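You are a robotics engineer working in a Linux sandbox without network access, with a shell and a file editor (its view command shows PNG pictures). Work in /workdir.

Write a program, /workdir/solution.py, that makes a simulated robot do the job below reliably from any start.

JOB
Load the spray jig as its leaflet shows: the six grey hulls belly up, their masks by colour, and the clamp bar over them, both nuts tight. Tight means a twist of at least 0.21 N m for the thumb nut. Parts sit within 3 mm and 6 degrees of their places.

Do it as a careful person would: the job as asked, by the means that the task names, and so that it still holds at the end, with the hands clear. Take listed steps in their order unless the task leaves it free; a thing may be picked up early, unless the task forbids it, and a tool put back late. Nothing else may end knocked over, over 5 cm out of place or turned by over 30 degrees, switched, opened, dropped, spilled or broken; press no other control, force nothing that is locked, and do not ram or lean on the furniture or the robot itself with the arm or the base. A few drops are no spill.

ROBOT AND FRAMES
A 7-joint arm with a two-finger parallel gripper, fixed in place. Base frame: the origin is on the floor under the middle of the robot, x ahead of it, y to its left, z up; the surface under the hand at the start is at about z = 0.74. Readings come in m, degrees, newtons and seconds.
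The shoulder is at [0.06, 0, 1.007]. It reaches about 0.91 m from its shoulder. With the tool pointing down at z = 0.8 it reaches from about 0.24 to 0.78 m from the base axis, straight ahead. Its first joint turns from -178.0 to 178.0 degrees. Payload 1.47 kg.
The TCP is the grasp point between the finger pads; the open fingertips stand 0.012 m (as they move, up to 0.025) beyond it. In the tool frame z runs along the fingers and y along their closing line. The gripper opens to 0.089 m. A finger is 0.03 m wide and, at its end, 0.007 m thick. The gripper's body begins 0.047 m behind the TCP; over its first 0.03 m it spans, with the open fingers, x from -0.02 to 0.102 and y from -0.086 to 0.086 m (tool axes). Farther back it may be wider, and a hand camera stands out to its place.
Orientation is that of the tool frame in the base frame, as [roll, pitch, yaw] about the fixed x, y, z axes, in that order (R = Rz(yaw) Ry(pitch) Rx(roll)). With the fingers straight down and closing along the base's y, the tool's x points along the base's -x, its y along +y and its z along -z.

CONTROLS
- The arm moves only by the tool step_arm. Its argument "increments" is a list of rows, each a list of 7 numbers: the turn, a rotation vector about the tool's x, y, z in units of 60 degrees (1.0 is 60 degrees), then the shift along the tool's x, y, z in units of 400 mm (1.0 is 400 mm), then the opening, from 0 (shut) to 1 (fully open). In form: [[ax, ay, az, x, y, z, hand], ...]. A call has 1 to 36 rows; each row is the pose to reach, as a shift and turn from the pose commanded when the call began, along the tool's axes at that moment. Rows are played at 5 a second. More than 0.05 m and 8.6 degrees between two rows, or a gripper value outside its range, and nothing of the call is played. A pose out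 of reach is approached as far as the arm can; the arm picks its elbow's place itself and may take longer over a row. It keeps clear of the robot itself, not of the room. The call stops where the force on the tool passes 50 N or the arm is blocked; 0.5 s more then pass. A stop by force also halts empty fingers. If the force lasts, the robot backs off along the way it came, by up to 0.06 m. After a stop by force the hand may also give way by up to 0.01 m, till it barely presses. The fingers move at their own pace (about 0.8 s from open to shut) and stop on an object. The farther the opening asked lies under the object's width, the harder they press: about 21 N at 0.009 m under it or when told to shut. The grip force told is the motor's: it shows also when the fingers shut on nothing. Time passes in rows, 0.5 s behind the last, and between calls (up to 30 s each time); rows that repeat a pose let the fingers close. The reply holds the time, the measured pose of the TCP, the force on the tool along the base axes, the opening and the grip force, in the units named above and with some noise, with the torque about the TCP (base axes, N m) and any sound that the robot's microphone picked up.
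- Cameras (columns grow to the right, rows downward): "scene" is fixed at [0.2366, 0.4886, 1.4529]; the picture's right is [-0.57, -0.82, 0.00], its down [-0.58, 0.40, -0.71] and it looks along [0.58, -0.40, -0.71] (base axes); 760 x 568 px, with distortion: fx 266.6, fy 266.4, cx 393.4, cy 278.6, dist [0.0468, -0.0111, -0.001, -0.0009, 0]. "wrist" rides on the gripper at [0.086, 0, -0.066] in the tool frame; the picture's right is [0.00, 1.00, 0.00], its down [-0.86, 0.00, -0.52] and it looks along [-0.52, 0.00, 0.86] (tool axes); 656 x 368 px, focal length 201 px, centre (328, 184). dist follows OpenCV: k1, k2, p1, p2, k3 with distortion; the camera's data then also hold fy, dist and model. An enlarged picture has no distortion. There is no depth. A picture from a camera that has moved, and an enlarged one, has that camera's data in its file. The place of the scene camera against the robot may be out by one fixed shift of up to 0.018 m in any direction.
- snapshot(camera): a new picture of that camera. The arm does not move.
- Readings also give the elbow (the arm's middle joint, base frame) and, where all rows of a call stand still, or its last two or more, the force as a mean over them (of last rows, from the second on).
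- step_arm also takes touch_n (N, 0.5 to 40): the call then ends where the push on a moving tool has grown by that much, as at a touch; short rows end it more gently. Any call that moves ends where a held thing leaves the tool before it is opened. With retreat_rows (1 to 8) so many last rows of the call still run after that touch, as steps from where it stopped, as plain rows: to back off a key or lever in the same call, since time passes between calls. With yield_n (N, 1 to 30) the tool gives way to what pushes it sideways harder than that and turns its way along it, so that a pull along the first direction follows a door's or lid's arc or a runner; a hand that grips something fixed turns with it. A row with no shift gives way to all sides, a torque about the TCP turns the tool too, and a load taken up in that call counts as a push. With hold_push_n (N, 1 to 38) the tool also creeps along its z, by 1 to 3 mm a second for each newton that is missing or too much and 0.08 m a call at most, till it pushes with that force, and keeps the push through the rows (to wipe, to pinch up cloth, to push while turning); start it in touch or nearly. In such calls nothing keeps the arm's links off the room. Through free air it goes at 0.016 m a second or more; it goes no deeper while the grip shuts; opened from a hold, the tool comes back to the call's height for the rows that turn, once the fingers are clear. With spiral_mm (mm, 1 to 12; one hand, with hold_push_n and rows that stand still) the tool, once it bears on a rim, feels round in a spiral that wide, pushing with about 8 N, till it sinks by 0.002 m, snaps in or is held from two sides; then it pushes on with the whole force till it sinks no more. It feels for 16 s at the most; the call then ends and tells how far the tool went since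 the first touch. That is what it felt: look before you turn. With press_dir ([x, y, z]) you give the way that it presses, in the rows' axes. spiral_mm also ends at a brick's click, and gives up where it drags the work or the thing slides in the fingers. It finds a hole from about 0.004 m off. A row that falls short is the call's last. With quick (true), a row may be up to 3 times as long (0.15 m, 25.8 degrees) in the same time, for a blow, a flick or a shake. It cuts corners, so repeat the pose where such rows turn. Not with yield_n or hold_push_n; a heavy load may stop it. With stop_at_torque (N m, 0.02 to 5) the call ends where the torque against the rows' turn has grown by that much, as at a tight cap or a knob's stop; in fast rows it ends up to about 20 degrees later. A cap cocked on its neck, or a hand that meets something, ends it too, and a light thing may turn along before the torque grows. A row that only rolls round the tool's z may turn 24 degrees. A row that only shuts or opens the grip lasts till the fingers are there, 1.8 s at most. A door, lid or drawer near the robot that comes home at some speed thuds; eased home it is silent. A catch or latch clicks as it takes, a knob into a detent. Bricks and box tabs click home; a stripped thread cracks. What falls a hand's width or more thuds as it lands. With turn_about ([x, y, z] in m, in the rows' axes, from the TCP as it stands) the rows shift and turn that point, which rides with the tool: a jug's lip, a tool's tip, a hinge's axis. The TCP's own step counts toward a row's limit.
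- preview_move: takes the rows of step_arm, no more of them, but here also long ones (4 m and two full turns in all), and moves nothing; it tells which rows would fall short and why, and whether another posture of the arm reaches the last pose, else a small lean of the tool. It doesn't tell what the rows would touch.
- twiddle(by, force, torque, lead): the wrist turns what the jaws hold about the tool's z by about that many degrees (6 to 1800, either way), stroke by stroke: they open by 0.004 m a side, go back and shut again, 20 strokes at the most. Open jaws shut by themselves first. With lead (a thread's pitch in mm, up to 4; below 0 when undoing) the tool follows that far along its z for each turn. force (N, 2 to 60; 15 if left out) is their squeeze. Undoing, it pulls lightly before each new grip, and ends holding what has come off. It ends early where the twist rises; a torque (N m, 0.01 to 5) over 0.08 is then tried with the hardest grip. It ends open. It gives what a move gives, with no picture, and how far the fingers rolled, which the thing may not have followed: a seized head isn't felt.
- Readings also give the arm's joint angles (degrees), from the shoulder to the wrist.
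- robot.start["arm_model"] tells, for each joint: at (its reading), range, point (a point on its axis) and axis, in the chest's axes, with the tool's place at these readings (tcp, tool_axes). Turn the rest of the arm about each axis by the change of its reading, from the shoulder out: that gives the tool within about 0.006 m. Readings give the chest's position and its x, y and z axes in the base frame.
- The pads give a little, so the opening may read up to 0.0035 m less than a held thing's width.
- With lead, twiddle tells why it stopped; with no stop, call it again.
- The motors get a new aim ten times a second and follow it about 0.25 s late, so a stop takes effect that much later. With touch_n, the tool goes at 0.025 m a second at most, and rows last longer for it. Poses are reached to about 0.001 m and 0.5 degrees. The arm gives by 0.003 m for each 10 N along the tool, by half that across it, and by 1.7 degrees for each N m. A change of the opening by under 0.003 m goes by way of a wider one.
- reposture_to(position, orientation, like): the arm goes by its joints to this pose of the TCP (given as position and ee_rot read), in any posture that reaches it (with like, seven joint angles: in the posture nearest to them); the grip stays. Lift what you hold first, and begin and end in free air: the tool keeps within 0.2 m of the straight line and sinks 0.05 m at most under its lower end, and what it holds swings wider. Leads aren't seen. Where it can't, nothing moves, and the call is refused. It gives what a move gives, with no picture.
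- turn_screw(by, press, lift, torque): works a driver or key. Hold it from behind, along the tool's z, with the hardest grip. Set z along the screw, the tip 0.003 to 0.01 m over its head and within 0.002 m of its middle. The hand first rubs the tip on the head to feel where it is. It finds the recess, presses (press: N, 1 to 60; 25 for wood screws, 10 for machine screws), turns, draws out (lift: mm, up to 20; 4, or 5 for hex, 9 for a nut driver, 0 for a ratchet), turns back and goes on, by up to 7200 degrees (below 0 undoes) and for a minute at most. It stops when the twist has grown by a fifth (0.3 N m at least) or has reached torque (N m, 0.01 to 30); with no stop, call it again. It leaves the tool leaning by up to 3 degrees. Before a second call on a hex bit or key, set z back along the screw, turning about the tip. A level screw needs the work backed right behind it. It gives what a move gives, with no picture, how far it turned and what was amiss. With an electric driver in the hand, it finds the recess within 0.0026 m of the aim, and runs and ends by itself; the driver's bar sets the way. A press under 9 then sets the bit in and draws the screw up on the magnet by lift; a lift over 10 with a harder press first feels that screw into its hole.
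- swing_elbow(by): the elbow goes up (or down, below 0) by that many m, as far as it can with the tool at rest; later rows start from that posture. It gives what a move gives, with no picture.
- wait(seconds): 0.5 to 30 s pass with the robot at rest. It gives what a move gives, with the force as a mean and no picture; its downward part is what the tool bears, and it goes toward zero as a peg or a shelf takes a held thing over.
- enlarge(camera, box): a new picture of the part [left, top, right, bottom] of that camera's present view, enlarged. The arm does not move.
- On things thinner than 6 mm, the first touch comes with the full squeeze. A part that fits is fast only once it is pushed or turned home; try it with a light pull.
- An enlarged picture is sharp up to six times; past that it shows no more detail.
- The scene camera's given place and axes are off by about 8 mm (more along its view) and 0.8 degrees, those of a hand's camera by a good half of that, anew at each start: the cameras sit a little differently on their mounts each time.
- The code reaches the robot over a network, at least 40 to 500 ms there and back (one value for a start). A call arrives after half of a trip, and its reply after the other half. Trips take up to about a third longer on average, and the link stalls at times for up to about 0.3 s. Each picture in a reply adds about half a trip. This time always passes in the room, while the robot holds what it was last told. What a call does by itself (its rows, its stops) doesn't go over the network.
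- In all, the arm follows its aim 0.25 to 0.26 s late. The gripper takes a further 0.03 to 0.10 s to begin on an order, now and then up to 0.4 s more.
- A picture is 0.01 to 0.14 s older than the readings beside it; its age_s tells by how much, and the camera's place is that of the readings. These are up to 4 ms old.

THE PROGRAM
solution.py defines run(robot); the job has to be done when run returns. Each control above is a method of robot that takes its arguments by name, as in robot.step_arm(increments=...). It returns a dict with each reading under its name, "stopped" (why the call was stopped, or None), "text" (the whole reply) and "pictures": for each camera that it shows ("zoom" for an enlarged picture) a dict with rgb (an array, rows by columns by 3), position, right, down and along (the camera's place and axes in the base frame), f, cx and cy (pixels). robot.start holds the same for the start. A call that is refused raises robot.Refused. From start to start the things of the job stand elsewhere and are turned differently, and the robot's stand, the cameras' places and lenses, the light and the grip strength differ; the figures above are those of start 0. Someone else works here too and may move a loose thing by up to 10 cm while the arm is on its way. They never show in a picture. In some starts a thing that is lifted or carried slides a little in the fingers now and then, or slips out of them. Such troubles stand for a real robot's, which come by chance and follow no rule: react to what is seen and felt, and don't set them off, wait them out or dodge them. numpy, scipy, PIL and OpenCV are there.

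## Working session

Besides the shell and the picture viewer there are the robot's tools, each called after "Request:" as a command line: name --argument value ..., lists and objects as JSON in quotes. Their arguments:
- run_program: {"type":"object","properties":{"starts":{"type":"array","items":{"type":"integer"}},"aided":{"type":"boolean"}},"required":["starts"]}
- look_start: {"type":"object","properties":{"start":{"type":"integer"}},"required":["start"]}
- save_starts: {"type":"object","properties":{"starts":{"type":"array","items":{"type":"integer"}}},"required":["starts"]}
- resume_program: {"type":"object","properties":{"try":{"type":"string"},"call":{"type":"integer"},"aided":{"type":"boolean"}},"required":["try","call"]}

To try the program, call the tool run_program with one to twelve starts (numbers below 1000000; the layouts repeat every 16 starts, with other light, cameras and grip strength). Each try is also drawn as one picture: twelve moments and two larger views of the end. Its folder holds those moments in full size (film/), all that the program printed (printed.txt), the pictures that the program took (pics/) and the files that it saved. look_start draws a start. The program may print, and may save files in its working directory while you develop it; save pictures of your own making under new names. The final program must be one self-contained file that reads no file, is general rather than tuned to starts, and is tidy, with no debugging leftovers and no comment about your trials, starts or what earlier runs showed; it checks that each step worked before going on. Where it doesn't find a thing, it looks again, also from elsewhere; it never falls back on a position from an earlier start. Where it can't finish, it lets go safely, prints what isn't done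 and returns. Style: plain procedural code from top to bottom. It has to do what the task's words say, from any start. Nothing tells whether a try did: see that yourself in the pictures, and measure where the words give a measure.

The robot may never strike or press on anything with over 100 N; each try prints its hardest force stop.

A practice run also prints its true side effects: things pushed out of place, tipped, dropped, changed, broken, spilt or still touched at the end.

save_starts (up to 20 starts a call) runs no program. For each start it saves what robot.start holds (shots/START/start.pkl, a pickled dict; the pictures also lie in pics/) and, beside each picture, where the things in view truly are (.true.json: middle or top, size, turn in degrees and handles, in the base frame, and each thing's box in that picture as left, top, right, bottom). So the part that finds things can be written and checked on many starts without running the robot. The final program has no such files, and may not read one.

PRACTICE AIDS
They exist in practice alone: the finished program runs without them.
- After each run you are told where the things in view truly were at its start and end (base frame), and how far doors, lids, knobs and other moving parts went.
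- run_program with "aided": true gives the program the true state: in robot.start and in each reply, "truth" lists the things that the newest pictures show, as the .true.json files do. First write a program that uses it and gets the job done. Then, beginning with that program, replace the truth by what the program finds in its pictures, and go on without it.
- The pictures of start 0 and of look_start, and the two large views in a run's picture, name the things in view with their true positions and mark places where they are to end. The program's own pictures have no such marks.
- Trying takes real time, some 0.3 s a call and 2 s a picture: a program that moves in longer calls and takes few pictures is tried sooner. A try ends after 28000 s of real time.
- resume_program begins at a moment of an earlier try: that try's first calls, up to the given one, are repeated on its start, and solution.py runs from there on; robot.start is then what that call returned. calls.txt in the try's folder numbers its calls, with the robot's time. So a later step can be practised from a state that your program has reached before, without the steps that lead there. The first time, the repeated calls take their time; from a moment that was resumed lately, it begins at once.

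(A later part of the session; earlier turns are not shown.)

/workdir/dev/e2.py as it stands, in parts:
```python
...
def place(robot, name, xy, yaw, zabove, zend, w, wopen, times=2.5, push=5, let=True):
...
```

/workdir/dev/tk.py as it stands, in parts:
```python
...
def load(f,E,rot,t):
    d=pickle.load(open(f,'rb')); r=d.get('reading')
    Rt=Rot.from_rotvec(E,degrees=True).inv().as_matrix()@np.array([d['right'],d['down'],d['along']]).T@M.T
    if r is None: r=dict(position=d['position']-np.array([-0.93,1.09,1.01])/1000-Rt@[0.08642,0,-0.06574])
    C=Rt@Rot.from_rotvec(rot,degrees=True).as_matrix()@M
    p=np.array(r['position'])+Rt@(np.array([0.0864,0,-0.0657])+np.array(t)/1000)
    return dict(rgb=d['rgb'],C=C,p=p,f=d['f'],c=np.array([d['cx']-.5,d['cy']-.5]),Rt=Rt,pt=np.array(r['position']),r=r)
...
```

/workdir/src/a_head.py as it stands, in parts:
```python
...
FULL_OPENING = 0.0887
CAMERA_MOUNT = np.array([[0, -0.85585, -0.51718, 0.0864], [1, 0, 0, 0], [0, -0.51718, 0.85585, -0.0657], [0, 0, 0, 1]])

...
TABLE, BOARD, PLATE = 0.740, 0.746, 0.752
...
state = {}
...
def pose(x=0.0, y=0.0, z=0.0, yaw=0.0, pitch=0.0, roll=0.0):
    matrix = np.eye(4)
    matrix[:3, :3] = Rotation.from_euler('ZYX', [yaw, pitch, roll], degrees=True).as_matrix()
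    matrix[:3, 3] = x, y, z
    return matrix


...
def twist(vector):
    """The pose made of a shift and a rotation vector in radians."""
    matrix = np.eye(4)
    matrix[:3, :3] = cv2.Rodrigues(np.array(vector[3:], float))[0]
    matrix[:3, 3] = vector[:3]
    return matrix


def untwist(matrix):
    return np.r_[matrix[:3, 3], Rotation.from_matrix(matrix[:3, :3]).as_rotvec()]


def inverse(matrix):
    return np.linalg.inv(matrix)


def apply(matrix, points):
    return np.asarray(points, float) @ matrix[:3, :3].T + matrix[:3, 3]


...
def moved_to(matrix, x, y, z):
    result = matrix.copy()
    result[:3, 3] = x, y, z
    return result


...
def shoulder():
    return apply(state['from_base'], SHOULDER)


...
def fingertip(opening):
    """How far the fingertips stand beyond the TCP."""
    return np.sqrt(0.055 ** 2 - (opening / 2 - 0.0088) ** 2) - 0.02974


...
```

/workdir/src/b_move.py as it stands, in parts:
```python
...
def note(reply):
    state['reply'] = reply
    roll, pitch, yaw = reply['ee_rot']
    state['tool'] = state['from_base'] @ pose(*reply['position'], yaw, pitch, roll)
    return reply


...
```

View /workdir/v.png

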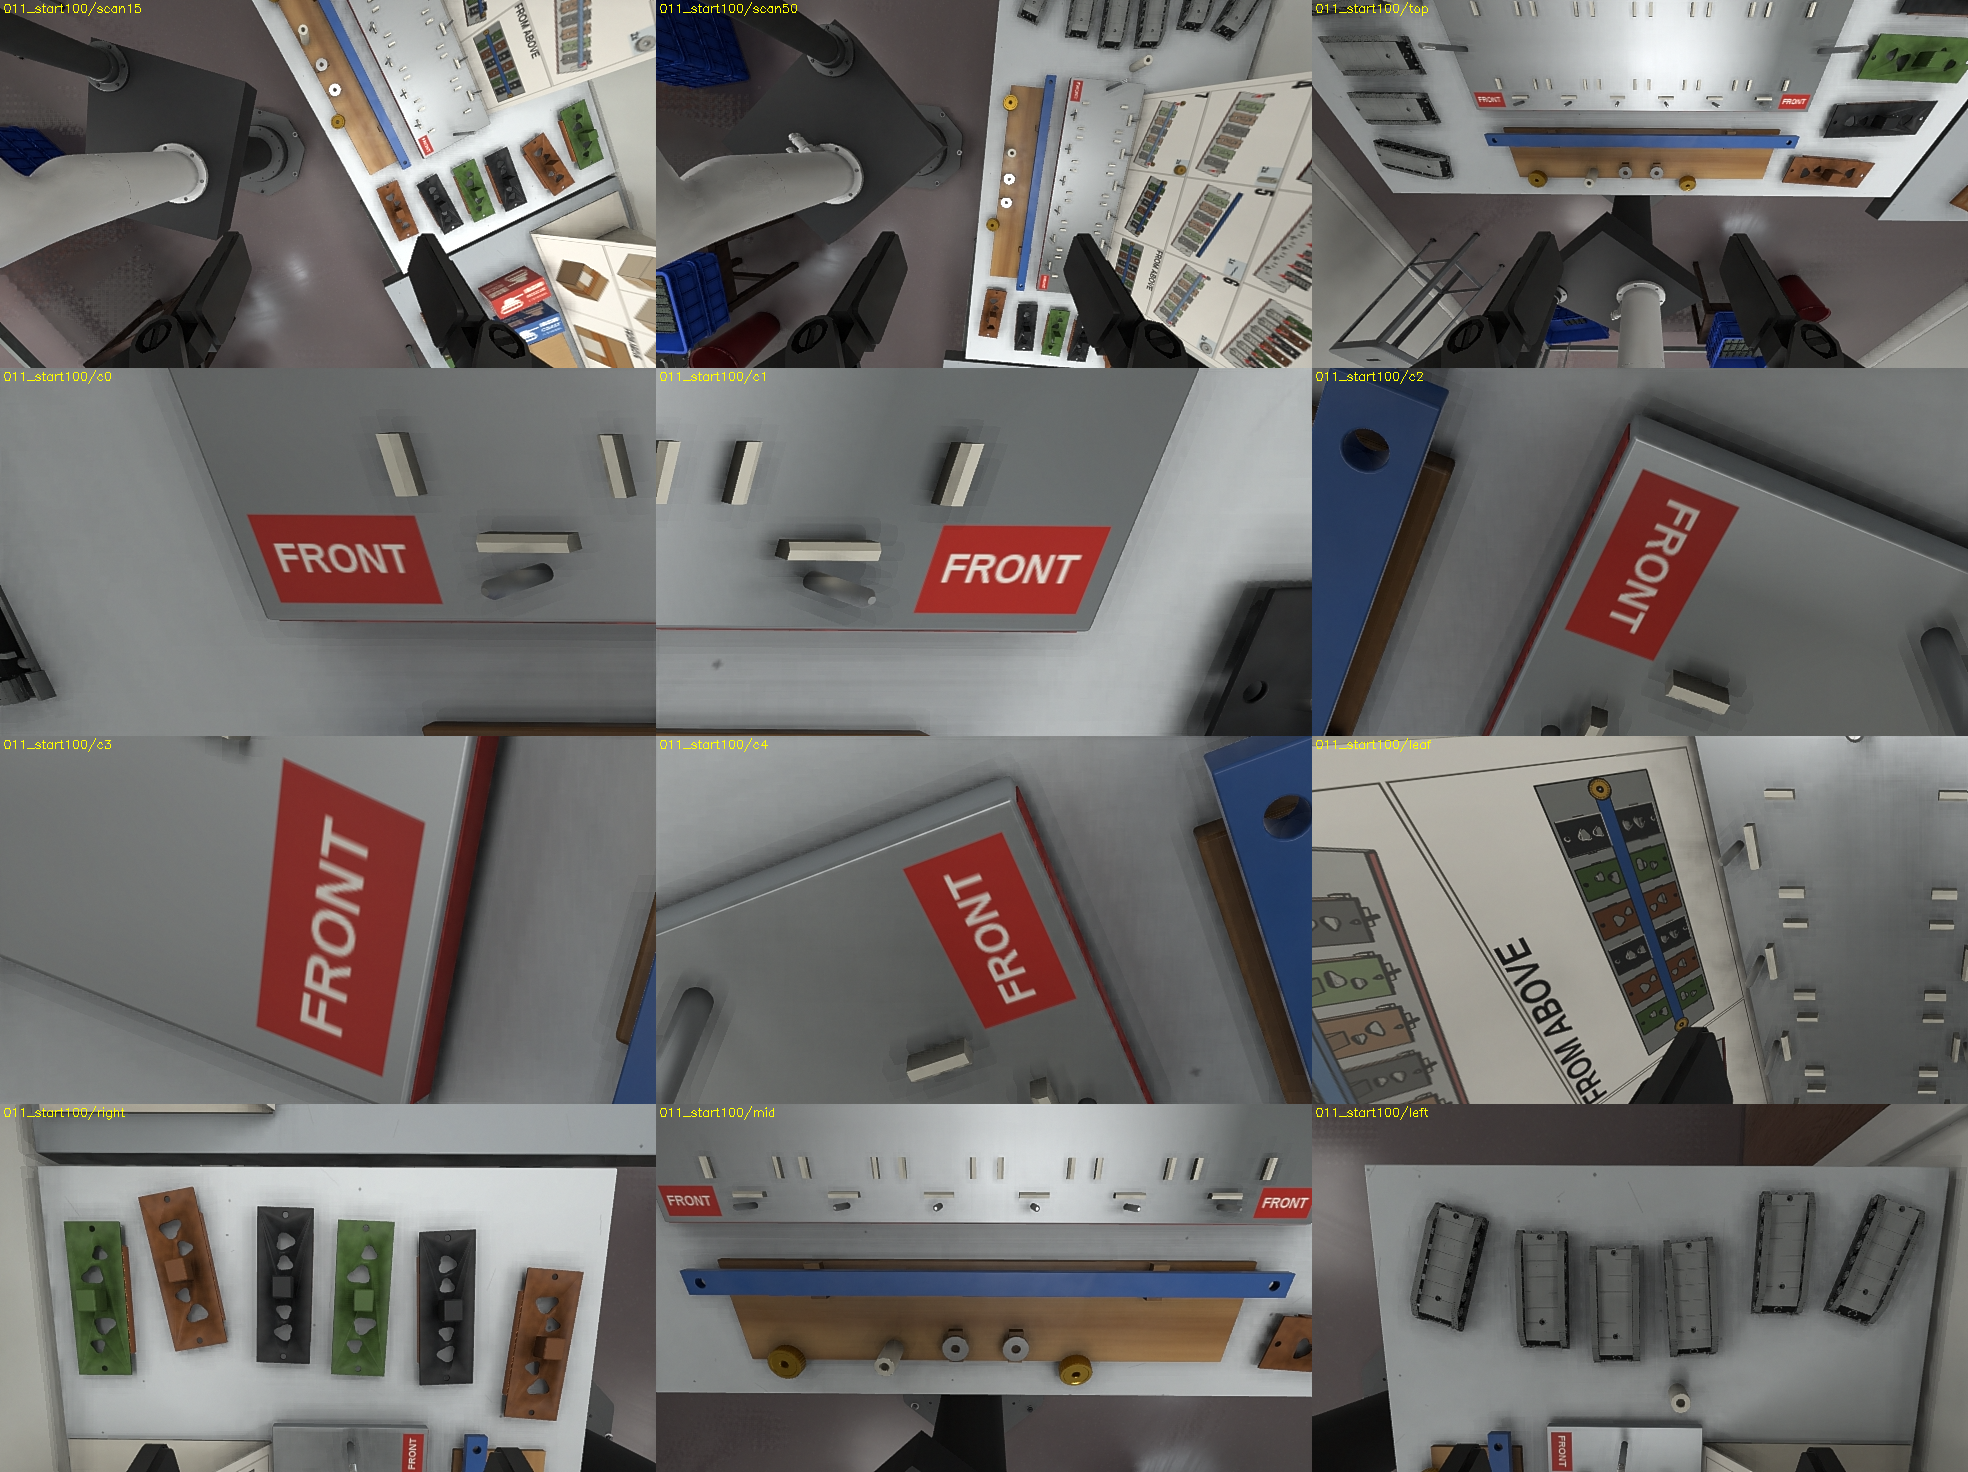

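```bash
cd /workdir; ls runs/009_start1 | tr '\n' ' '; echo; ls runs/010_start4 | tr '\n' ' '; cd dev; python3 - <<'E'
import pickle
d=pickle.load(open('/workdir/runs/011_start100/right.pkl','rb'))
print({k:v for k,v in d.items() if k not in('rgb','truth','reading')})
for t in d['truth']: print(t)
print(d['reading'].keys())
E
```

```text
bar_above.pkl bar_above.png bar_abovew.pkl bar_abovew.png bar_hover.pkl bar_hover.png bar_lift.pkl bar_lift.png bar_placed.pkl bar_placed.png calls.txt end.pkl end.png film film.png hull0_above.pkl hull0_above.png hull0_abovew.pkl hull0_abovew.png hull0_hover.pkl hull0_hover.png hull0_lift.pkl hull0_lift.png hull0_placed.pkl hull0_placed.png hull1_above.pkl hull1_above.png hull1_abovew.pkl hull1_abovew.png hull1_hover.pkl hull1_hover.png hull1_lift.pkl hull1_lift.png hull1_placed.pkl hull1_placed.png hull2_above.pkl hull2_above.png hull2_abovew.pkl hull2_abovew.png hull2_hover.pkl hull2_hover.png hull2_lift.pkl hull2_lift.png hull2_placed.pkl hull2_placed.png hull3_above.pkl hull3_above.png hull3_abovew.pkl hull3_abovew.png hull3_hover.pkl hull3_hover.png hull3_lift.pkl hull3_lift.png hull3_placed.pkl hull3_placed.png hull4_above.pkl hull4_above.png hull4_abovew.pkl hull4_abovew.png hull4_hover.pkl hull4_hover.png hull4_lift.pkl hull4_lift.png hull4_placed.pkl hull4_placed.png hull5_above.pkl hull5_above.png hull5_abovew.pkl hull5_abovew.png hull5_hover.pkl hull5_hover.png hull5_lift.pkl hull5_lift.png hull5_placed.pkl hull5_placed.png log.txt mask0_above.pkl mask0_above.png mask0_abovew.pkl mask0_abovew.png mask0_hover.pkl mask0_hover.png mask0_lift.pkl mask0_lift.png mask0_placed.pkl mask0_placed.png mask1_above.pkl mask1_above.png mask1_abovew.pkl mask1_abovew.png mask1_hover.pkl mask1_hover.png mask1_lift.pkl mask1_lift.png mask1_placed.pkl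 mask1_placed.png mask2_above.pkl mask2_above.png mask2_abovew.pkl mask2_abovew.png mask2_hover.pkl mask2_hover.png mask2_lift.pkl mask2_lift.png mask2_placed.pkl mask2_placed.png mask3_above.pkl mask3_above.png mask3_abovew.pkl mask3_abovew.png mask3_hover.pkl mask3_hover.png mask3_lift.pkl mask3_lift.png mask3_placed.pkl mask3_placed.png mask4_above.pkl mask4_above.png mask4_abovew.pkl mask4_abovew.png mask4_hover.pkl mask4_hover.png mask4_lift.pkl mask4_lift.png mask4_placed.pkl mask4_placed.png mask5_above.pkl mask5_above.png mask5_abovew.pkl mask5_abovew.png mask5_hover.pkl mask5_hover.png mask5_lift.pkl mask5_lift.png mask5_placed.pkl mask5_placed.png nut0_above.pkl nut0_above.png nut0_abovew.pkl nut0_abovew.png nut0_hover.pkl nut0_hover.png nut0_lift.pkl nut0_lift.png nut0_s0.pkl nut0_s0.png nut0_s1.pkl nut0_s1.png nut0_s2.pkl nut0_s2.png nut0_s3.pkl nut0_s3.png nut0_t0.pkl nut0_t0.png nut0_t1.pkl nut0_t1.png nut0_t2.pkl nut0_t2.png nut0_t3.pkl nut0_t3.png nut1_above.pkl nut1_above.png nut1_abovew.pkl nut1_abovew.png nut1_hover.pkl nut1_hover.png nut1_lift.pkl nut1_lift.png nut1_s0.pkl nut1_s0.png nut1_s1.pkl nut1_s1.png nut1_s2.pkl nut1_s2.png nut1_s3.pkl nut1_s3.png nut1_t0.pkl nut1_t0.png nut1_t1.pkl nut1_t1.png nut1_t2.pkl nut1_t2.png nut1_t3.pkl nut1_t3.png pics printed.txt sleeve0_above.pkl sleeve0_above.png sleeve0_abovew.pkl sleeve0_abovew.png sleeve0_hover.pkl sleeve0_hover.png sleeve0_lift.pkl sleeve0_lift.png sleeve0_placed.pkl sleeve0_placed.png sleeve1_above.pkl sleeve1_above.png sleeve1_abovew.pkl sleeve1_abovew.png sleeve1_hover.pkl sleeve1_hover.png sleeve1_lift.pkl sleeve1_lift.png sleeve1_placed.pkl sleeve1_placed.png solution.py washer0_above.pkl washer0_above.png washer0_abovew.pkl washer0_abovew.png washer0_hover.pkl washer0_hover.png washer0_lift.pkl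 washer0_lift.png washer0_placed.pkl washer0_placed.png washer1_above.pkl washer1_above.png washer1_abovew.pkl washer1_abovew.png washer1_hover.pkl washer1_hover.png washer1_lift.pkl washer1_lift.png washer1_placed.pkl washer1_placed.png 
calls.txt drag4_a.pkl drag4_a.png drag4_b.pkl drag4_b.png drag4_c.pkl drag4_c.png drag4_s.pkl drag4_s.png drag5_a.pkl drag5_a.png drag5_b.pkl drag5_b.png drag5_c.pkl drag5_c.png drag5_s.pkl drag5_s.png fetch0_a.pkl fetch0_a.png fetch0_b.pkl fetch0_b.png fetch0_c.pkl fetch0_c.png fetch0_d.pkl fetch0_d.png fetch0_s.pkl fetch0_s.png fetch1_a.pkl fetch1_a.png fetch1_b.pkl fetch1_b.png fetch1_c.pkl fetch1_c.png fetch1_d.pkl fetch1_d.png fetch1_s.pkl fetch1_s.png film film.png hull0_above.pkl hull0_above.png hull0_hover.pkl hull0_hover.png hull0_placed.pkl hull0_placed.png hull1_above.pkl hull1_above.png hull1_hover.pkl hull1_hover.png hull1_placed.pkl hull1_placed.png hull2_above.pkl hull2_above.png hull2_hover.pkl hull2_hover.png hull2_placed.pkl hull2_placed.png hull3_above.pkl hull3_above.png hull3_hover.pkl hull3_hover.png hull3_placed.pkl hull3_placed.png hull4_above.pkl hull4_above.png hull4_hover.pkl hull4_hover.png hull4_placed.pkl hull4_placed.png hull5_above.pkl hull5_above.png hull5_hover.pkl hull5_hover.png hull5_placed.pkl hull5_placed.png left.pkl left.png log.txt pics printed.txt right.pkl right.png solution.py {'position': array([0.6837, 0.1522, 1.0657]), 'right': array([-0.7067, -0.7075, -0.0016]), 'down': array([-0.6991,  0.698 ,  0.1554]), 'along': array([-0.1088,  0.1108, -0.9879]), 'f': 362.8, 'cx': 328.0, 'cy': 254.3, 'age_s': 0.094, 'jig': {'name': 'spray jig', 'centre': [0.433, 0.377, 0.775], 'size': [0.456, 0.14, 0.07], 'yaw': -45.0, 'tilt': 0, 'foot_top_z': [0.74, 0.81]}}
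{'name': 'spray jig', 'centre': [0.433, 0.377, 0.775], 'size': [0.456, 0.14, 0.07], 'yaw': -45.0, 'tilt': 0, 'foot_top_z': [0.74, 0.81]}
{'name': 'primed hull', 'centre': [0.07, 0.529, 0.749], 'size': [0.1, 0.041, 0.018], 'yaw': -62.0, 'tilt': 0, 'foot_top_z': [0.74, 0.758]}
{'name': 'primed hull', 'centre': [0.139, 0.573, 0.749], 'size': [0.1, 0.041, 0.018], 'yaw': -46.0, 'tilt': 0, 'foot_top_z': [0.74, 0.758]}
{'name': 'primed hull', 'centre': [0.191, 0.608, 0.749], 'size': [0.1, 0.041, 0.018], 'yaw': -44.0, 'tilt': 0, 'foot_top_z': [0.74, 0.758]}
{'name': 'primed hull', 'centre': [0.232, 0.658, 0.749], 'size': [0.1, 0.041, 0.018], 'yaw': -40.0, 'tilt': 0, 'foot_top_z': [0.74, 0.758]}
{'name': 'primed hull', 'centre': [0.259, 0.737, 0.749], 'size': [0.1, 0.041, 0.018], 'yaw': -46.0, 'tilt': 0, 'foot_top_z': [0.74, 0.758]}
{'name': 'primed hull', 'centre': [0.317, 0.787, 0.749], 'size': [0.1, 0.041, 0.018], 'yaw': -64.0, 'tilt': 0, 'foot_top_z': [0.74, 0.758]}
{'name': 'spray mask', 'centre': [0.668, 0.131, 0.754], 'size': [0.13, 0.047, 0.028], 'yaw': -47.0, 'tilt': 0, 'foot_top_z': [0.74, 0.768]}
{'name': 'spray mask', 'centre': [0.531, 0.047, 0.754], 'size': [0.13, 0.047, 0.028], 'yaw': -49.0, 'tilt': 0, 'foot_top_z': [0.74, 0.768]}
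{'name': 'spray mask', 'centre': [0.612, 0.085, 0.754], 'size': [0.13, 0.047, 0.028], 'yaw': -42.0, 'tilt': 0, 'foot_top_z': [0.74, 0.768]}
{'name': 'spray mask', 'centre': [0.791, 0.221, 0.754], 'size': [0.13, 0.047, 0.028], 'yaw': -35.0, 'tilt': 0, 'foot_top_z': [0.74, 0.768]}
{'name': 'spray mask', 'centre': [0.826, 0.292, 0.754], 'size': [0.13, 0.047, 0.028], 'yaw': -45.0, 'tilt': 0, 'foot_top_z': [0.74, 0.768]}
{'name': 'spray mask', 'centre': [0.722, 0.17, 0.754], 'size': [0.13, 0.047, 0.028], 'yaw': -47.0, 'tilt': 0, 'foot_top_z': [0.74, 0.768]}
{'name': 'clamp bar', 'centre': [0.356, 0.299, 0.758], 'size': [0.448, 0.018, 0.008], 'yaw': -45.0, 'tilt': 0, 'foot_top_z': [0.754, 0.762]}
{'name': 'spacer sleeve', 'centre': [0.284, 0.592, 0.758], 'size': [0.016, 0.016, 0.037], 'yaw': 35.0, 'tilt': 0, 'foot_top_z': [0.74, 0.777]}
{'name': 'thick washer', 'centre': [0.3, 0.279, 0.755], 'size': [0.022, 0.022, 0.004], 'yaw': 135.0, 'tilt': 0, 'foot_top_z': [0.753, 0.757]}
dict_keys(['stopped', 'text', 't', 'position', 'ee_rot', 'ft_force', 'torque', 'width', 'finger_force', 'joint angles', 'elbow', "joints allow a turn about the tool's z of", 'chest position', 'chest axes', 'truth'])
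```

```bash
cd /workdir; cat > /tmp/t1.py <<'E'
import pickle,glob,numpy as np,sys
exec(open('src/a_head.py').read())
np.set_printoptions(precision=2,suppress=True,linewidth=200)
for s in range(16):
    d=pickle.load(open(f'shots/{s}/start.pkl','rb'))['pictures']['wrist']
    print(s,d['f'],d['cx'],d['cy'],d['rgb'].shape,[k for k in d if k in('dist','fy','model')],end=' | ')
print()
for r in sorted(glob.glob('runs/011_start*')):
    off=[]
    for f in sorted(glob.glob(r+'/*.pkl')):
        d=pickle.load(open(f,'rb')); q=d['reading']; ro,pi,ya=q['ee_rot']
        ex=pose(*q['position'],ya,pi,ro)@CAMERA_MOUNT
        R=np.c_[d['right'],d['down'],d['along']]
        off.append(np.r_[(d['position']-ex[:3,3])*1000,Rotation.from_matrix(R@ex[:3,:3].T).as_rotvec(degrees=True)])
    if off: print(r,np.median(off,0),np.std(off,0),np.abs(off-np.median(off,0)).max(0))
E
python3 /tmp/t1.py
```

```text
0 201.3 328.0 184.0 (368, 656, 3) [] | 1 201.3 328.0 184.0 (368, 656, 3) [] | 2 201.3 328.0 184.0 (368, 656, 3) [] | 3 201.3 328.0 184.0 (368, 656, 3) [] | 4 201.3 328.0 184.0 (368, 656, 3) [] | 5 201.3 328.0 184.0 (368, 656, 3) [] | 6 201.3 328.0 184.0 (368, 656, 3) [] | 7 201.3 328.0 184.0 (368, 656, 3) [] | 8 201.3 328.0 184.0 (368, 656, 3) [] | 9 201.3 328.0 184.0 (368, 656, 3) [] | 10 201.3 328.0 184.0 (368, 656, 3) [] | 11 201.3 328.0 184.0 (368, 656, 3) [] | 12 201.3 328.0 184.0 (368, 656, 3) [] | 13 201.3 328.0 184.0 (368, 656, 3) [] | 14 201.3 328.0 184.0 (368, 656, 3) [] | 15 201.3 328.0 184.0 (368, 656, 3) [] | 
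runs/011_start100 [ 0.44  0.9   0.9  -0.12 -0.03 -0.01] [0.21 0.35 0.21 0.03 0.03 0.03] [0.48 0.68 0.39 0.08 0.05 0.07]
runs/011_start101 [ 1.26 -0.49  1.   -0.08 -0.    0.01] [0.17 0.28 0.39 0.03 0.04 0.03] [0.33 0.59 1.12 0.06 0.06 0.07]
runs/011_start102 [-0.5   1.23  0.98  0.09  0.03  0.04] [0.17 0.24 0.17 0.02 0.03 0.04] [0.3  0.43 0.36 0.04 0.07 0.12]
runs/011_start103 [ 0.69 -0.57  0.91 -0.01  0.04  0.04] [0.29 0.22 0.25 0.04 0.04 0.06] [0.63 0.44 0.41 0.09 0.06 0.09]
runs/011_start106 [-0.17  1.19  0.8  -0.01  0.09  0.08] [0.27 0.18 0.2  0.03 0.03 0.05] [0.67 0.38 0.41 0.07 0.08 0.1 ]
runs/011_start107 [-0.8   0.79  0.98 -0.05  0.01  0.08] [0.07 0.29 0.19 0.05 0.02 0.06] [0.15 0.52 0.48 0.08 0.05 0.11]
runs/011_start108 [-0.84  0.61  0.65 -0.12  0.06 -0.  ] [0.2  0.19 0.27 0.03 0.03 0.05] [0.49 0.58 0.5  0.06 0.05 0.07]
runs/011_start109 [ 1.09  0.37  0.87 -0.03  0.08  0.02] [0.17 0.28 0.21 0.05 0.03 0.08] [0.33 0.62 0.46 0.11 0.06 0.16]
runs/011_start110 [ 1.04  0.68  1.05  0.06 -0.11 -0.02] [0.19 0.27 0.14 0.05 0.03 0.04] [0.52 0.73 0.34 0.07 0.06 0.08]
runs/011_start111 [-0.2   1.29  1.01 -0.07  0.02 -0.  ] [0.22 0.3  0.19 0.04 0.05 0.05] [0.48 0.53 0.36 0.09 0.15 0.11]
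```

```bash
cd /workdir; cat > src/c_shapes.py <<'E'
# ---------------------------------------------------------------- shapes
# A shape is an array of points on edges: place, direction, and the normals of the two faces that meet there.
# An edge shows where just one of the two faces is turned to the camera. Shapes are written in millimetres.

UP, DOWN = np.array([0.0, 0.0, 1.0]), np.array([0.0, 0.0, -1.0])


def edge(start, end, face=UP, other=DOWN, spacing=2.0):
    start, end = np.array(start, float), np.array(end, float)
    length = np.linalg.norm(end - start)
    count = max(1, round(length / spacing))
    return np.array([[(start + (end - start) * (k + 0.5) / count) / 1000, (end - start) / length, face, other] for k in range(count)])


def outline(corners, z, foot=False, spacing=2.0):
    """A level polygon, given anticlockwise. A foot shows only on the sides that face the camera."""
    sides = zip(corners, np.roll(corners, -1, axis=0))
    return np.vstack([edge([*a, z], [*b, z], np.cross([*(b - a), 0], UP) if foot else UP, DOWN, spacing) for a, b in sides])


def rectangle(length, width, z, foot=False, spacing=2.0):
    return outline(np.array([[1, -1], [1, 1], [-1, 1], [-1, -1]]) * [length / 2, width / 2], z, foot, spacing)


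def ring(radius, z, x=0.0, foot=False):
    angles = np.linspace(0, 2 * np.pi, int(12 + 4 * radius), endpoint=False)
    return outline(np.c_[x + radius * np.cos(angles), radius * np.sin(angles)], z, foot)


def flanks(radius, bottom, top):
    """The upright outline of a cylinder."""
    def outward(angle):
        return np.array([np.cos(np.radians(angle)), np.sin(np.radians(angle)), 0])
    return np.vstack([edge(radius * outward(angle) + bottom * UP, radius * outward(angle) + top * UP, outward(angle - 5), outward(angle + 5))
                      for angle in range(0, 360, 10)])


def hand_boxes(opening):
    """The hand as boxes in the tool's frame, each given by two corners: fingers first, then body and camera."""
    half, tip = opening / 2, fingertip(opening)
    finger = [[(-0.015, half, tip - 0.018), (0.015, half + 0.007, tip)],
              [(-0.015, half, tip - 0.034), (0.015, half + 0.014, tip - 0.018)],
              [(-0.018, half, tip - 0.060), (0.018, half + 0.026, tip - 0.034)]]
    links = 0.048 + 0.43 * opening
    body = [[(-0.020, -links, -0.075), (0.020, links, -0.047)], [(-0.028, -0.052, -0.09), (0.028, 0.052, -0.05)],
            [(-0.056, -0.018, -0.125), (0, 0.018, -0.085)], [(-0.047, -0.047, -0.3), (0.047, 0.047, -0.09)],
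            [(0, -0.015, -0.1), (0.107, 0.015, -0.058)]]
    return np.sort(np.vstack([finger, np.array(finger) * [1, -1, 1], body]), axis=1)


SHAPES = {
    'label': rectangle(37.2, 18.6, 0, spacing=1.0),
}


E
cat > src/d_see.py <<'E'
# ---------------------------------------------------------------- seeing

def photograph(robot, point=None, zoom=1.0):
    """A picture from the hand camera, enlarged round a point."""
    middle, half = PICTURE / 2, PICTURE / 2 / zoom
    if point is not None:
        x, y, z = apply(inverse(state['tool'] @ state['mount']), point)
        middle = np.clip(middle + state['focal'] * np.array([x, y]) / z, half, PICTURE - half)
    box = np.r_[middle - half, middle + half].round().astype(int).tolist()
    return develop(robot.enlarge(camera='wrist', box=box)['pictures']['zoom'])


def develop(picture):
    """A view: the picture with the tool's pose. The camera's reported place has a steady offset from the arm's readings."""
    told = np.eye(4)
    told[:3] = np.c_[picture['right'], picture['down'], picture['along'], picture['position']]
    expected = inverse(state['from_base']) @ state['tool'] @ CAMERA_MOUNT
    state['offsets'].append(np.r_[told[:3, 3] - expected[:3, 3], untwist(told @ inverse(expected))[3:]])
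    offset = np.median(state['offsets'], axis=0)
    camera = moved_to(twist([0, 0, 0, *-offset[3:]]) @ told, *told[:3, 3] - offset[:3])
    return {'image': np.array(picture['rgb'], np.float32) / state['white'], 'opening': state['reply']['width'],
            'tool': state['from_base'] @ camera @ inverse(CAMERA_MOUNT),
            'focal': picture['f'], 'centre': np.array([picture['cx'], picture['cy']]) - 0.5}


def camera_of(view):
    return view['tool'] @ state['mount']


def project(view, points):
    """The pixels of points that are given in the camera's frame."""
    return points[..., :2] / np.maximum(points[..., 2:], 0.001) * view['focal'] + view['centre']


def sample(view, pixels):
    pixels = pixels.astype(np.float32)
    return cv2.remap(view['image'], pixels[..., 0], pixels[..., 1], cv2.INTER_LINEAR, borderMode=cv2.BORDER_REPLICATE)


def in_sight(view, points):
    """Which points, given in the camera's frame, lie in the picture and are not hidden by the hand."""
    pixels = project(view, points)
    seen = np.all((pixels > 2) & (pixels < np.array(view['image'].shape[1::-1]) - 3), axis=-1)
    eye, rays = state['mount'][:3, 3], points @ state['mount'][:3, :3].T + 1e-9
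    for box in hand_boxes(view['opening'])[:8]:
        low, high = (box[0] - eye) / rays, (box[1] - eye) / rays
        entry, leaving = np.minimum(low, high).max(axis=-1), np.maximum(low, high).min(axis=-1)
        seen &= (entry > leaving) | (entry > 0.98) | (leaving < 0)
    return seen


def colours(view, points):
    """The colours at a grid of points, and which of them are in sight."""
    points = apply(inverse(camera_of(view)), points)
    return sample(view, project(view, points)), in_sight(view, points)


def grid(middle, reach, z, step):
    xs, ys = (np.arange(middle[k] - reach[k], middle[k] + reach[k], step) for k in (0, 1))
    return np.dstack(np.meshgrid(xs, ys, [z]))


def edges_near(view, shape, place, values, reach):
    """For each point of a shape in sight: the edges across it in the picture, their weights, and how the values move it."""
    at = place(values)
    points = apply(at, shape[:, 0])
    facing = np.einsum('nfk,nk->nf', shape[:, 2:] @ at[:3, :3].T, points) < 0
    shape = shape[(facing[:, 0] != facing[:, 1]) & in_sight(view, points)]
    steps = np.arange(-int(reach) - 2, int(reach) + 3)
    if not len(shape):
        return np.zeros((0, len(steps) - 4)), np.zeros((0, len(steps) - 4)), np.zeros((0, len(values)))
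    pixels = project(view, apply(at, shape[:, 0]))
    along = project(view, apply(at, shape[:, 0] + 1e-4 * shape[:, 1])) - pixels
    along /= np.linalg.norm(along, axis=1, keepdims=True) + 1e-12
    across = along[:, ::-1] * [1, -1]
    profile = np.mean([sample(view, (pixels + k * along)[:, None] + steps[:, None] * across[:, None]) for k in (-1, 0, 1)], axis=0)
    rise = np.linalg.norm(profile[:, 2:] - profile[:, :-2], axis=2)
    before, peak, after = rise[:, :-2], rise[:, 1:-1], rise[:, 2:]
    offsets = steps[2:-2] + np.clip(0.5 * (before - after) / np.minimum(before - 2 * peak + after, -1e-6), -1, 1)
    weights = ((peak >= before) & (peak > after)) * peak ** 2 / (peak ** 2 + FAINT_EDGE ** 2)
    slopes = [((project(view, apply(place(values + 1e-5 * unit), shape[:, 0])) - pixels) * across).sum(axis=1) / 1e-5 for unit in np.eye(len(values))]
    return offsets, weights, np.transpose(slopes)


def align(sights, spread, reach):
    """Fits shapes to pictures. A sight is a view, a shape, and the shape's pose in the camera's frame as a function of
    the values sought; spread tells how far each may lie from zero. Returns them and the share of edges that was found."""
    values, spread = np.zeros(len(spread)), np.array(spread)
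    for reach in (reach, max(reach / 2, 4), 4):
        offsets, weights, slopes = (np.vstack(rows) for rows in zip(*[edges_near(*sight, values, reach) for sight in sights]))
        change = np.zeros(len(values))
        for blur in np.geomspace(reach / 2, max(reach / 6, 1), 12):
            pull = weights * np.exp(-0.5 * ((offsets - (slopes @ change)[:, None]) / blur) ** 2)
            total = pull.sum(axis=1) + 1e-9
            trusted = slopes.T * total / (total + 0.3) / (2 + blur) ** 2
            change = np.linalg.solve(trusted @ slopes + np.diag(spread ** -2), trusted @ ((pull * offsets).sum(axis=1) / total) - values / spread ** 2)
        values = values + change
    return values, pull.max(axis=1).sum() / max(len(pull), 20)


def redness(image):
    return (image[..., 0] - image[..., 1:].max(axis=-1)) / (image[..., 0] + 0.1)


def labels_in(view):
    """The middles of the red patches that have the size of a label at the height of the jig's plate."""
    points = grid(view['tool'][:2, 3], (0.6, 0.6), PLATE, 0.002)
    image, seen = colours(view, points)
    red = cv2.morphologyEx(np.uint8(seen & (redness(image) > 0.45)), cv2.MORPH_CLOSE, np.ones((3, 3)))
    count, patches = cv2.connectedComponents(red)
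    found = []
    for number in range(1, count):
        inside = points[patches == number][:, :2]
        short, long = np.sort(cv2.minAreaRect(np.float32(inside * 1000))[1]) + 2
        if 13 < short < 25 and 30 < long < 45:
            found.append(inside.mean(axis=0))
    return found


E
python3 - <<'E'
import re
s=open('/workdir/src/a_head.py').read()
s=s.replace("CAMERA_MOUNT = ","PICTURE = np.array([656, 368])\nFAINT_EDGE = 0.1\nCAMERA_MOUNT = ")
open('/workdir/src/a_head.py','w').write(s)
E
cat > dev/h.py <<'E'
# offline harness
import pickle,glob,sys,os,time
for f in sorted(glob.glob('/workdir/src/*.py')): exec(compile(open(f).read(),f,'exec'))
np.set_printoptions(precision=2,suppress=True,linewidth=200)
def reset(run,jig=None):
    state.clear(); state.update(from_base=np.eye(4),mount=CAMERA_MOUNT,offsets=[],white=np.float32([180,180,180]),focal=201.3,opening=FULL_OPENING)
    for f in sorted(glob.glob(f'/workdir/runs/{run}/*.pkl'))[:40]:
        d=pickle.load(open(f,'rb'))
        if 'reading' in d: note(d['reading']); develop(d)
        if d.get('jig'): jig=d['jig']
        elif d.get('truth'): jig=([t for t in d['truth'] if t['name']=='spray jig'] or [jig])[0]
    state['run']=run
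    return pose(*jig['centre'][:2],0,jig['yaw']) if isinstance(jig,dict) else jig
def V(name):
    d=pickle.load(open(f'/workdir/runs/{state["run"]}/{name}.pkl','rb')); note(d['reading']); v=develop(d); state['offsets'].pop(); v['truth']=d.get('truth'); return v
def show(im,name='/workdir/v.png'):
    if im.dtype!=np.uint8: im=np.clip(im*190,0,255).astype(np.uint8)
    cv2.imwrite(name,np.ascontiguousarray(im[...,::-1]))
def tile(ims,cols):
    h=max(i.shape[0] for i in ims); w=max(i.shape[1] for i in ims); out=[]
    for i in ims:
        if i.dtype!=np.uint8: i=np.clip(i*190,0,255).astype(np.uint8)
        o=np.zeros((h,w,3),np.uint8); o[:i.shape[0],:i.shape[1]]=i; out.append(o)
    while len(out)%cols: out.append(np.zeros_like(out[0]))
    return np.vstack([np.hstack(out[i:i+cols]) for i in range(0,len(out),cols)])
def draw(view,items,scale=1,text=None):
    im=np.clip(view['image']*190,0,255).astype(np.uint8); im=cv2.resize(im,None,fx=scale,fy=scale,interpolation=cv2.INTER_CUBIC)
    for shape,P in items:
        at=inverse(camera_of(view))@P; pts=apply(at,shape[:,0])
        facing=np.einsum('nfk,nk->nf',shape[:,2:]@at[:3,:3].T,pts)<0
        k=facing[:,0]!=facing[:,1]; s=in_sight(view,pts)
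        for p,ss in zip(project(view,pts[k]),s[k]):
            q=(p+.5)*scale-.5
            if np.abs(q).max()<5000: cv2.circle(im,tuple(np.round(q*16).astype(int)),10,(255,0,255) if ss else (0,120,255),-1,cv2.LINE_AA,4)
    if text: cv2.putText(im,text,(3,12),0,.45,(255,255,0),1)
    return im
RUNS=[f'011_start{s}' for s in (100,101,102,103,106,107,108,109,110,111)]
E
cat > /tmp/t2.py <<'E'
exec(open('/workdir/dev/h.py').read())
ims=[]
for r in RUNS:
    J=reset(r)
    for n in ('scan15','scan50','top'):
        if not os.path.exists(f'/workdir/runs/{r}/{n}.pkl'): continue
        v=V(n); t=time.time(); L=labels_in(v)
        print(r,n,[np.round(apply(inverse(J),[*l,0])[:2]*1000).tolist() for l in L],round(time.time()-t,2))
    ims.append(cv2.resize(V('c1')['image'],None,fx=.5,fy=.5,interpolation=cv2.INTER_AREA)); ims.append(cv2.resize(V('right')['image'],None,fx=.5,fy=.5,interpolation=cv2.INTER_AREA))
show(tile(ims,4))
E
python3 /tmp/t2.py
```

```text
011_start100 scan15 [[615.0, 30.0], [214.0, -54.0]] 0.33
011_start100 scan50 [[211.0, -53.0], [-198.0, -50.0]] 0.28
011_start100 top [[212.0, -60.0], [-200.0, -58.0]] 0.27
011_start101 scan15 [] 0.27
011_start101 scan50 [[215.0, -58.0]] 0.27
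011_start101 top [[376.0, -465.0], [205.0, -60.0], [-209.0, -62.0]] 0.27
011_start102 scan15 [] 0.27
011_start102 top [[202.0, -58.0], [-194.0, -56.0]] 0.27
011_start103 scan15 [] 0.29
011_start103 scan50 [] 0.28
011_start103 top [[199.0, -61.0], [-198.0, -62.0]] 0.27
011_start106 scan15 [] 0.27
011_start106 scan50 [[203.0, -58.0]] 0.27
011_start106 top [[206.0, -54.0], [-203.0, -53.0]] 0.27
011_start107 scan15 [] 0.28
011_start107 top [[202.0, -60.0], [-193.0, -60.0]] 0.27
011_start108 scan15 [[211.0, -57.0]] 0.28
011_start108 scan50 [[212.0, -53.0], [-201.0, -54.0]] 0.28
011_start108 top [[210.0, -61.0], [-205.0, -61.0]] 0.27
011_start109 scan15 [] 0.27
011_start109 top [[206.0, -60.0], [-207.0, -63.0]] 0.27
011_start110 scan15 [[214.0, -63.0], [-189.0, -61.0]] 0.28
011_start110 scan50 [[214.0, -58.0]] 0.27
011_start110 top [[206.0, -67.0], [-202.0, -65.0]] 0.28
011_start111 scan15 [[203.0, -61.0]] 0.3
011_start111 top [[201.0, -52.0], [-207.0, -52.0]] 0.27
```

View /workdir/v.png

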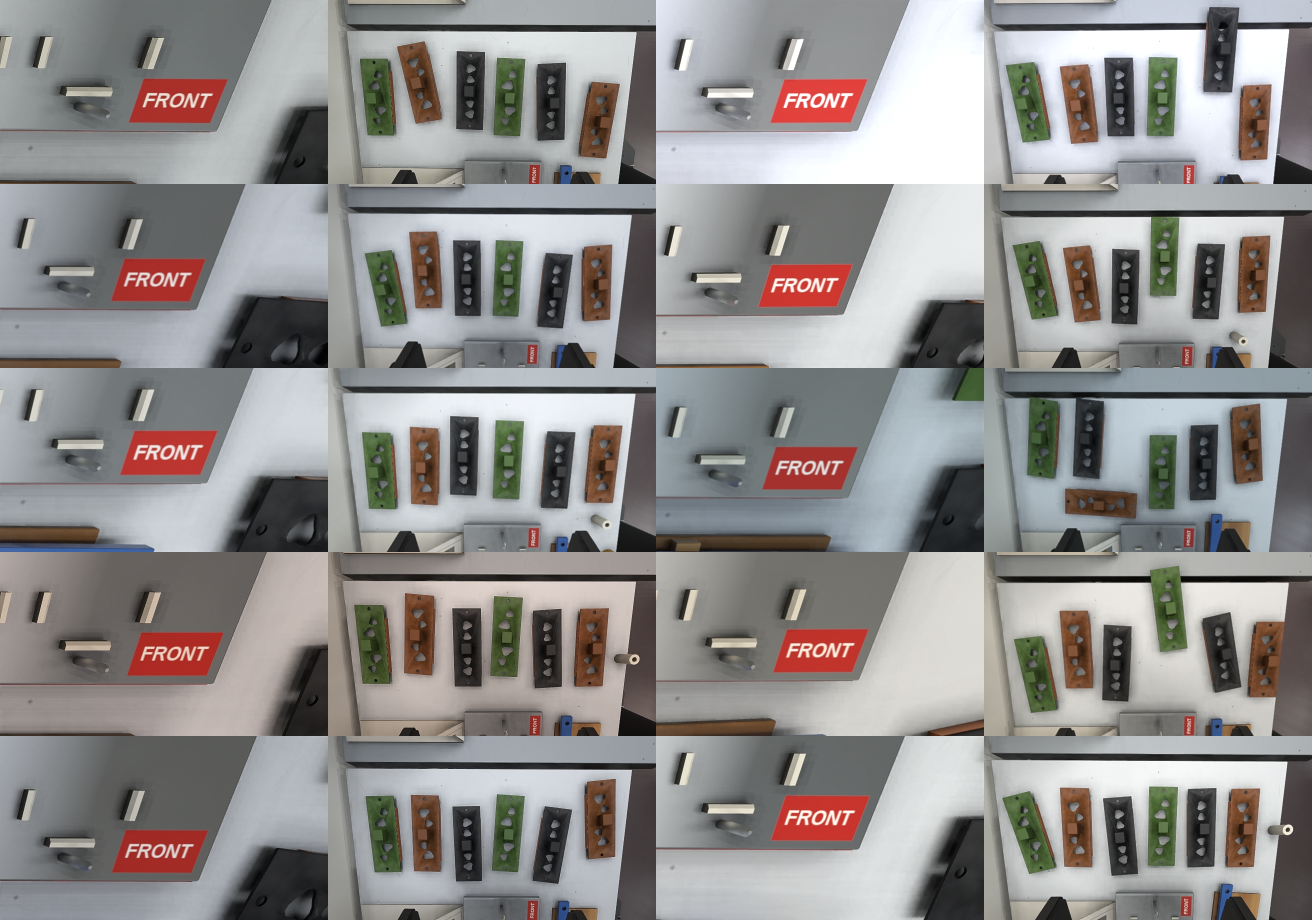

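```bash
cd /workdir; cat > /tmp/t2.py <<'E'
exec(open('/workdir/dev/h.py').read())
ims=[]
for r in RUNS:
    J=reset(r)
    n='scan50' if os.path.exists(f'/workdir/runs/{r}/scan50.pkl') else 'scan15'
    v=V(n)
    g=apply(J,grid((0,0),(0.5,0.25),PLATE,0.002))
    im,seen=colours(v,g); im=im*seen[...,None]
    ims.append(im[::-1]); ims.append(np.repeat(np.clip(redness(im),0,1)[::-1,:,None]*2,3,2))
show(tile(ims,4))
E
python3 /tmp/t2.py
```

```text
(no output)
```

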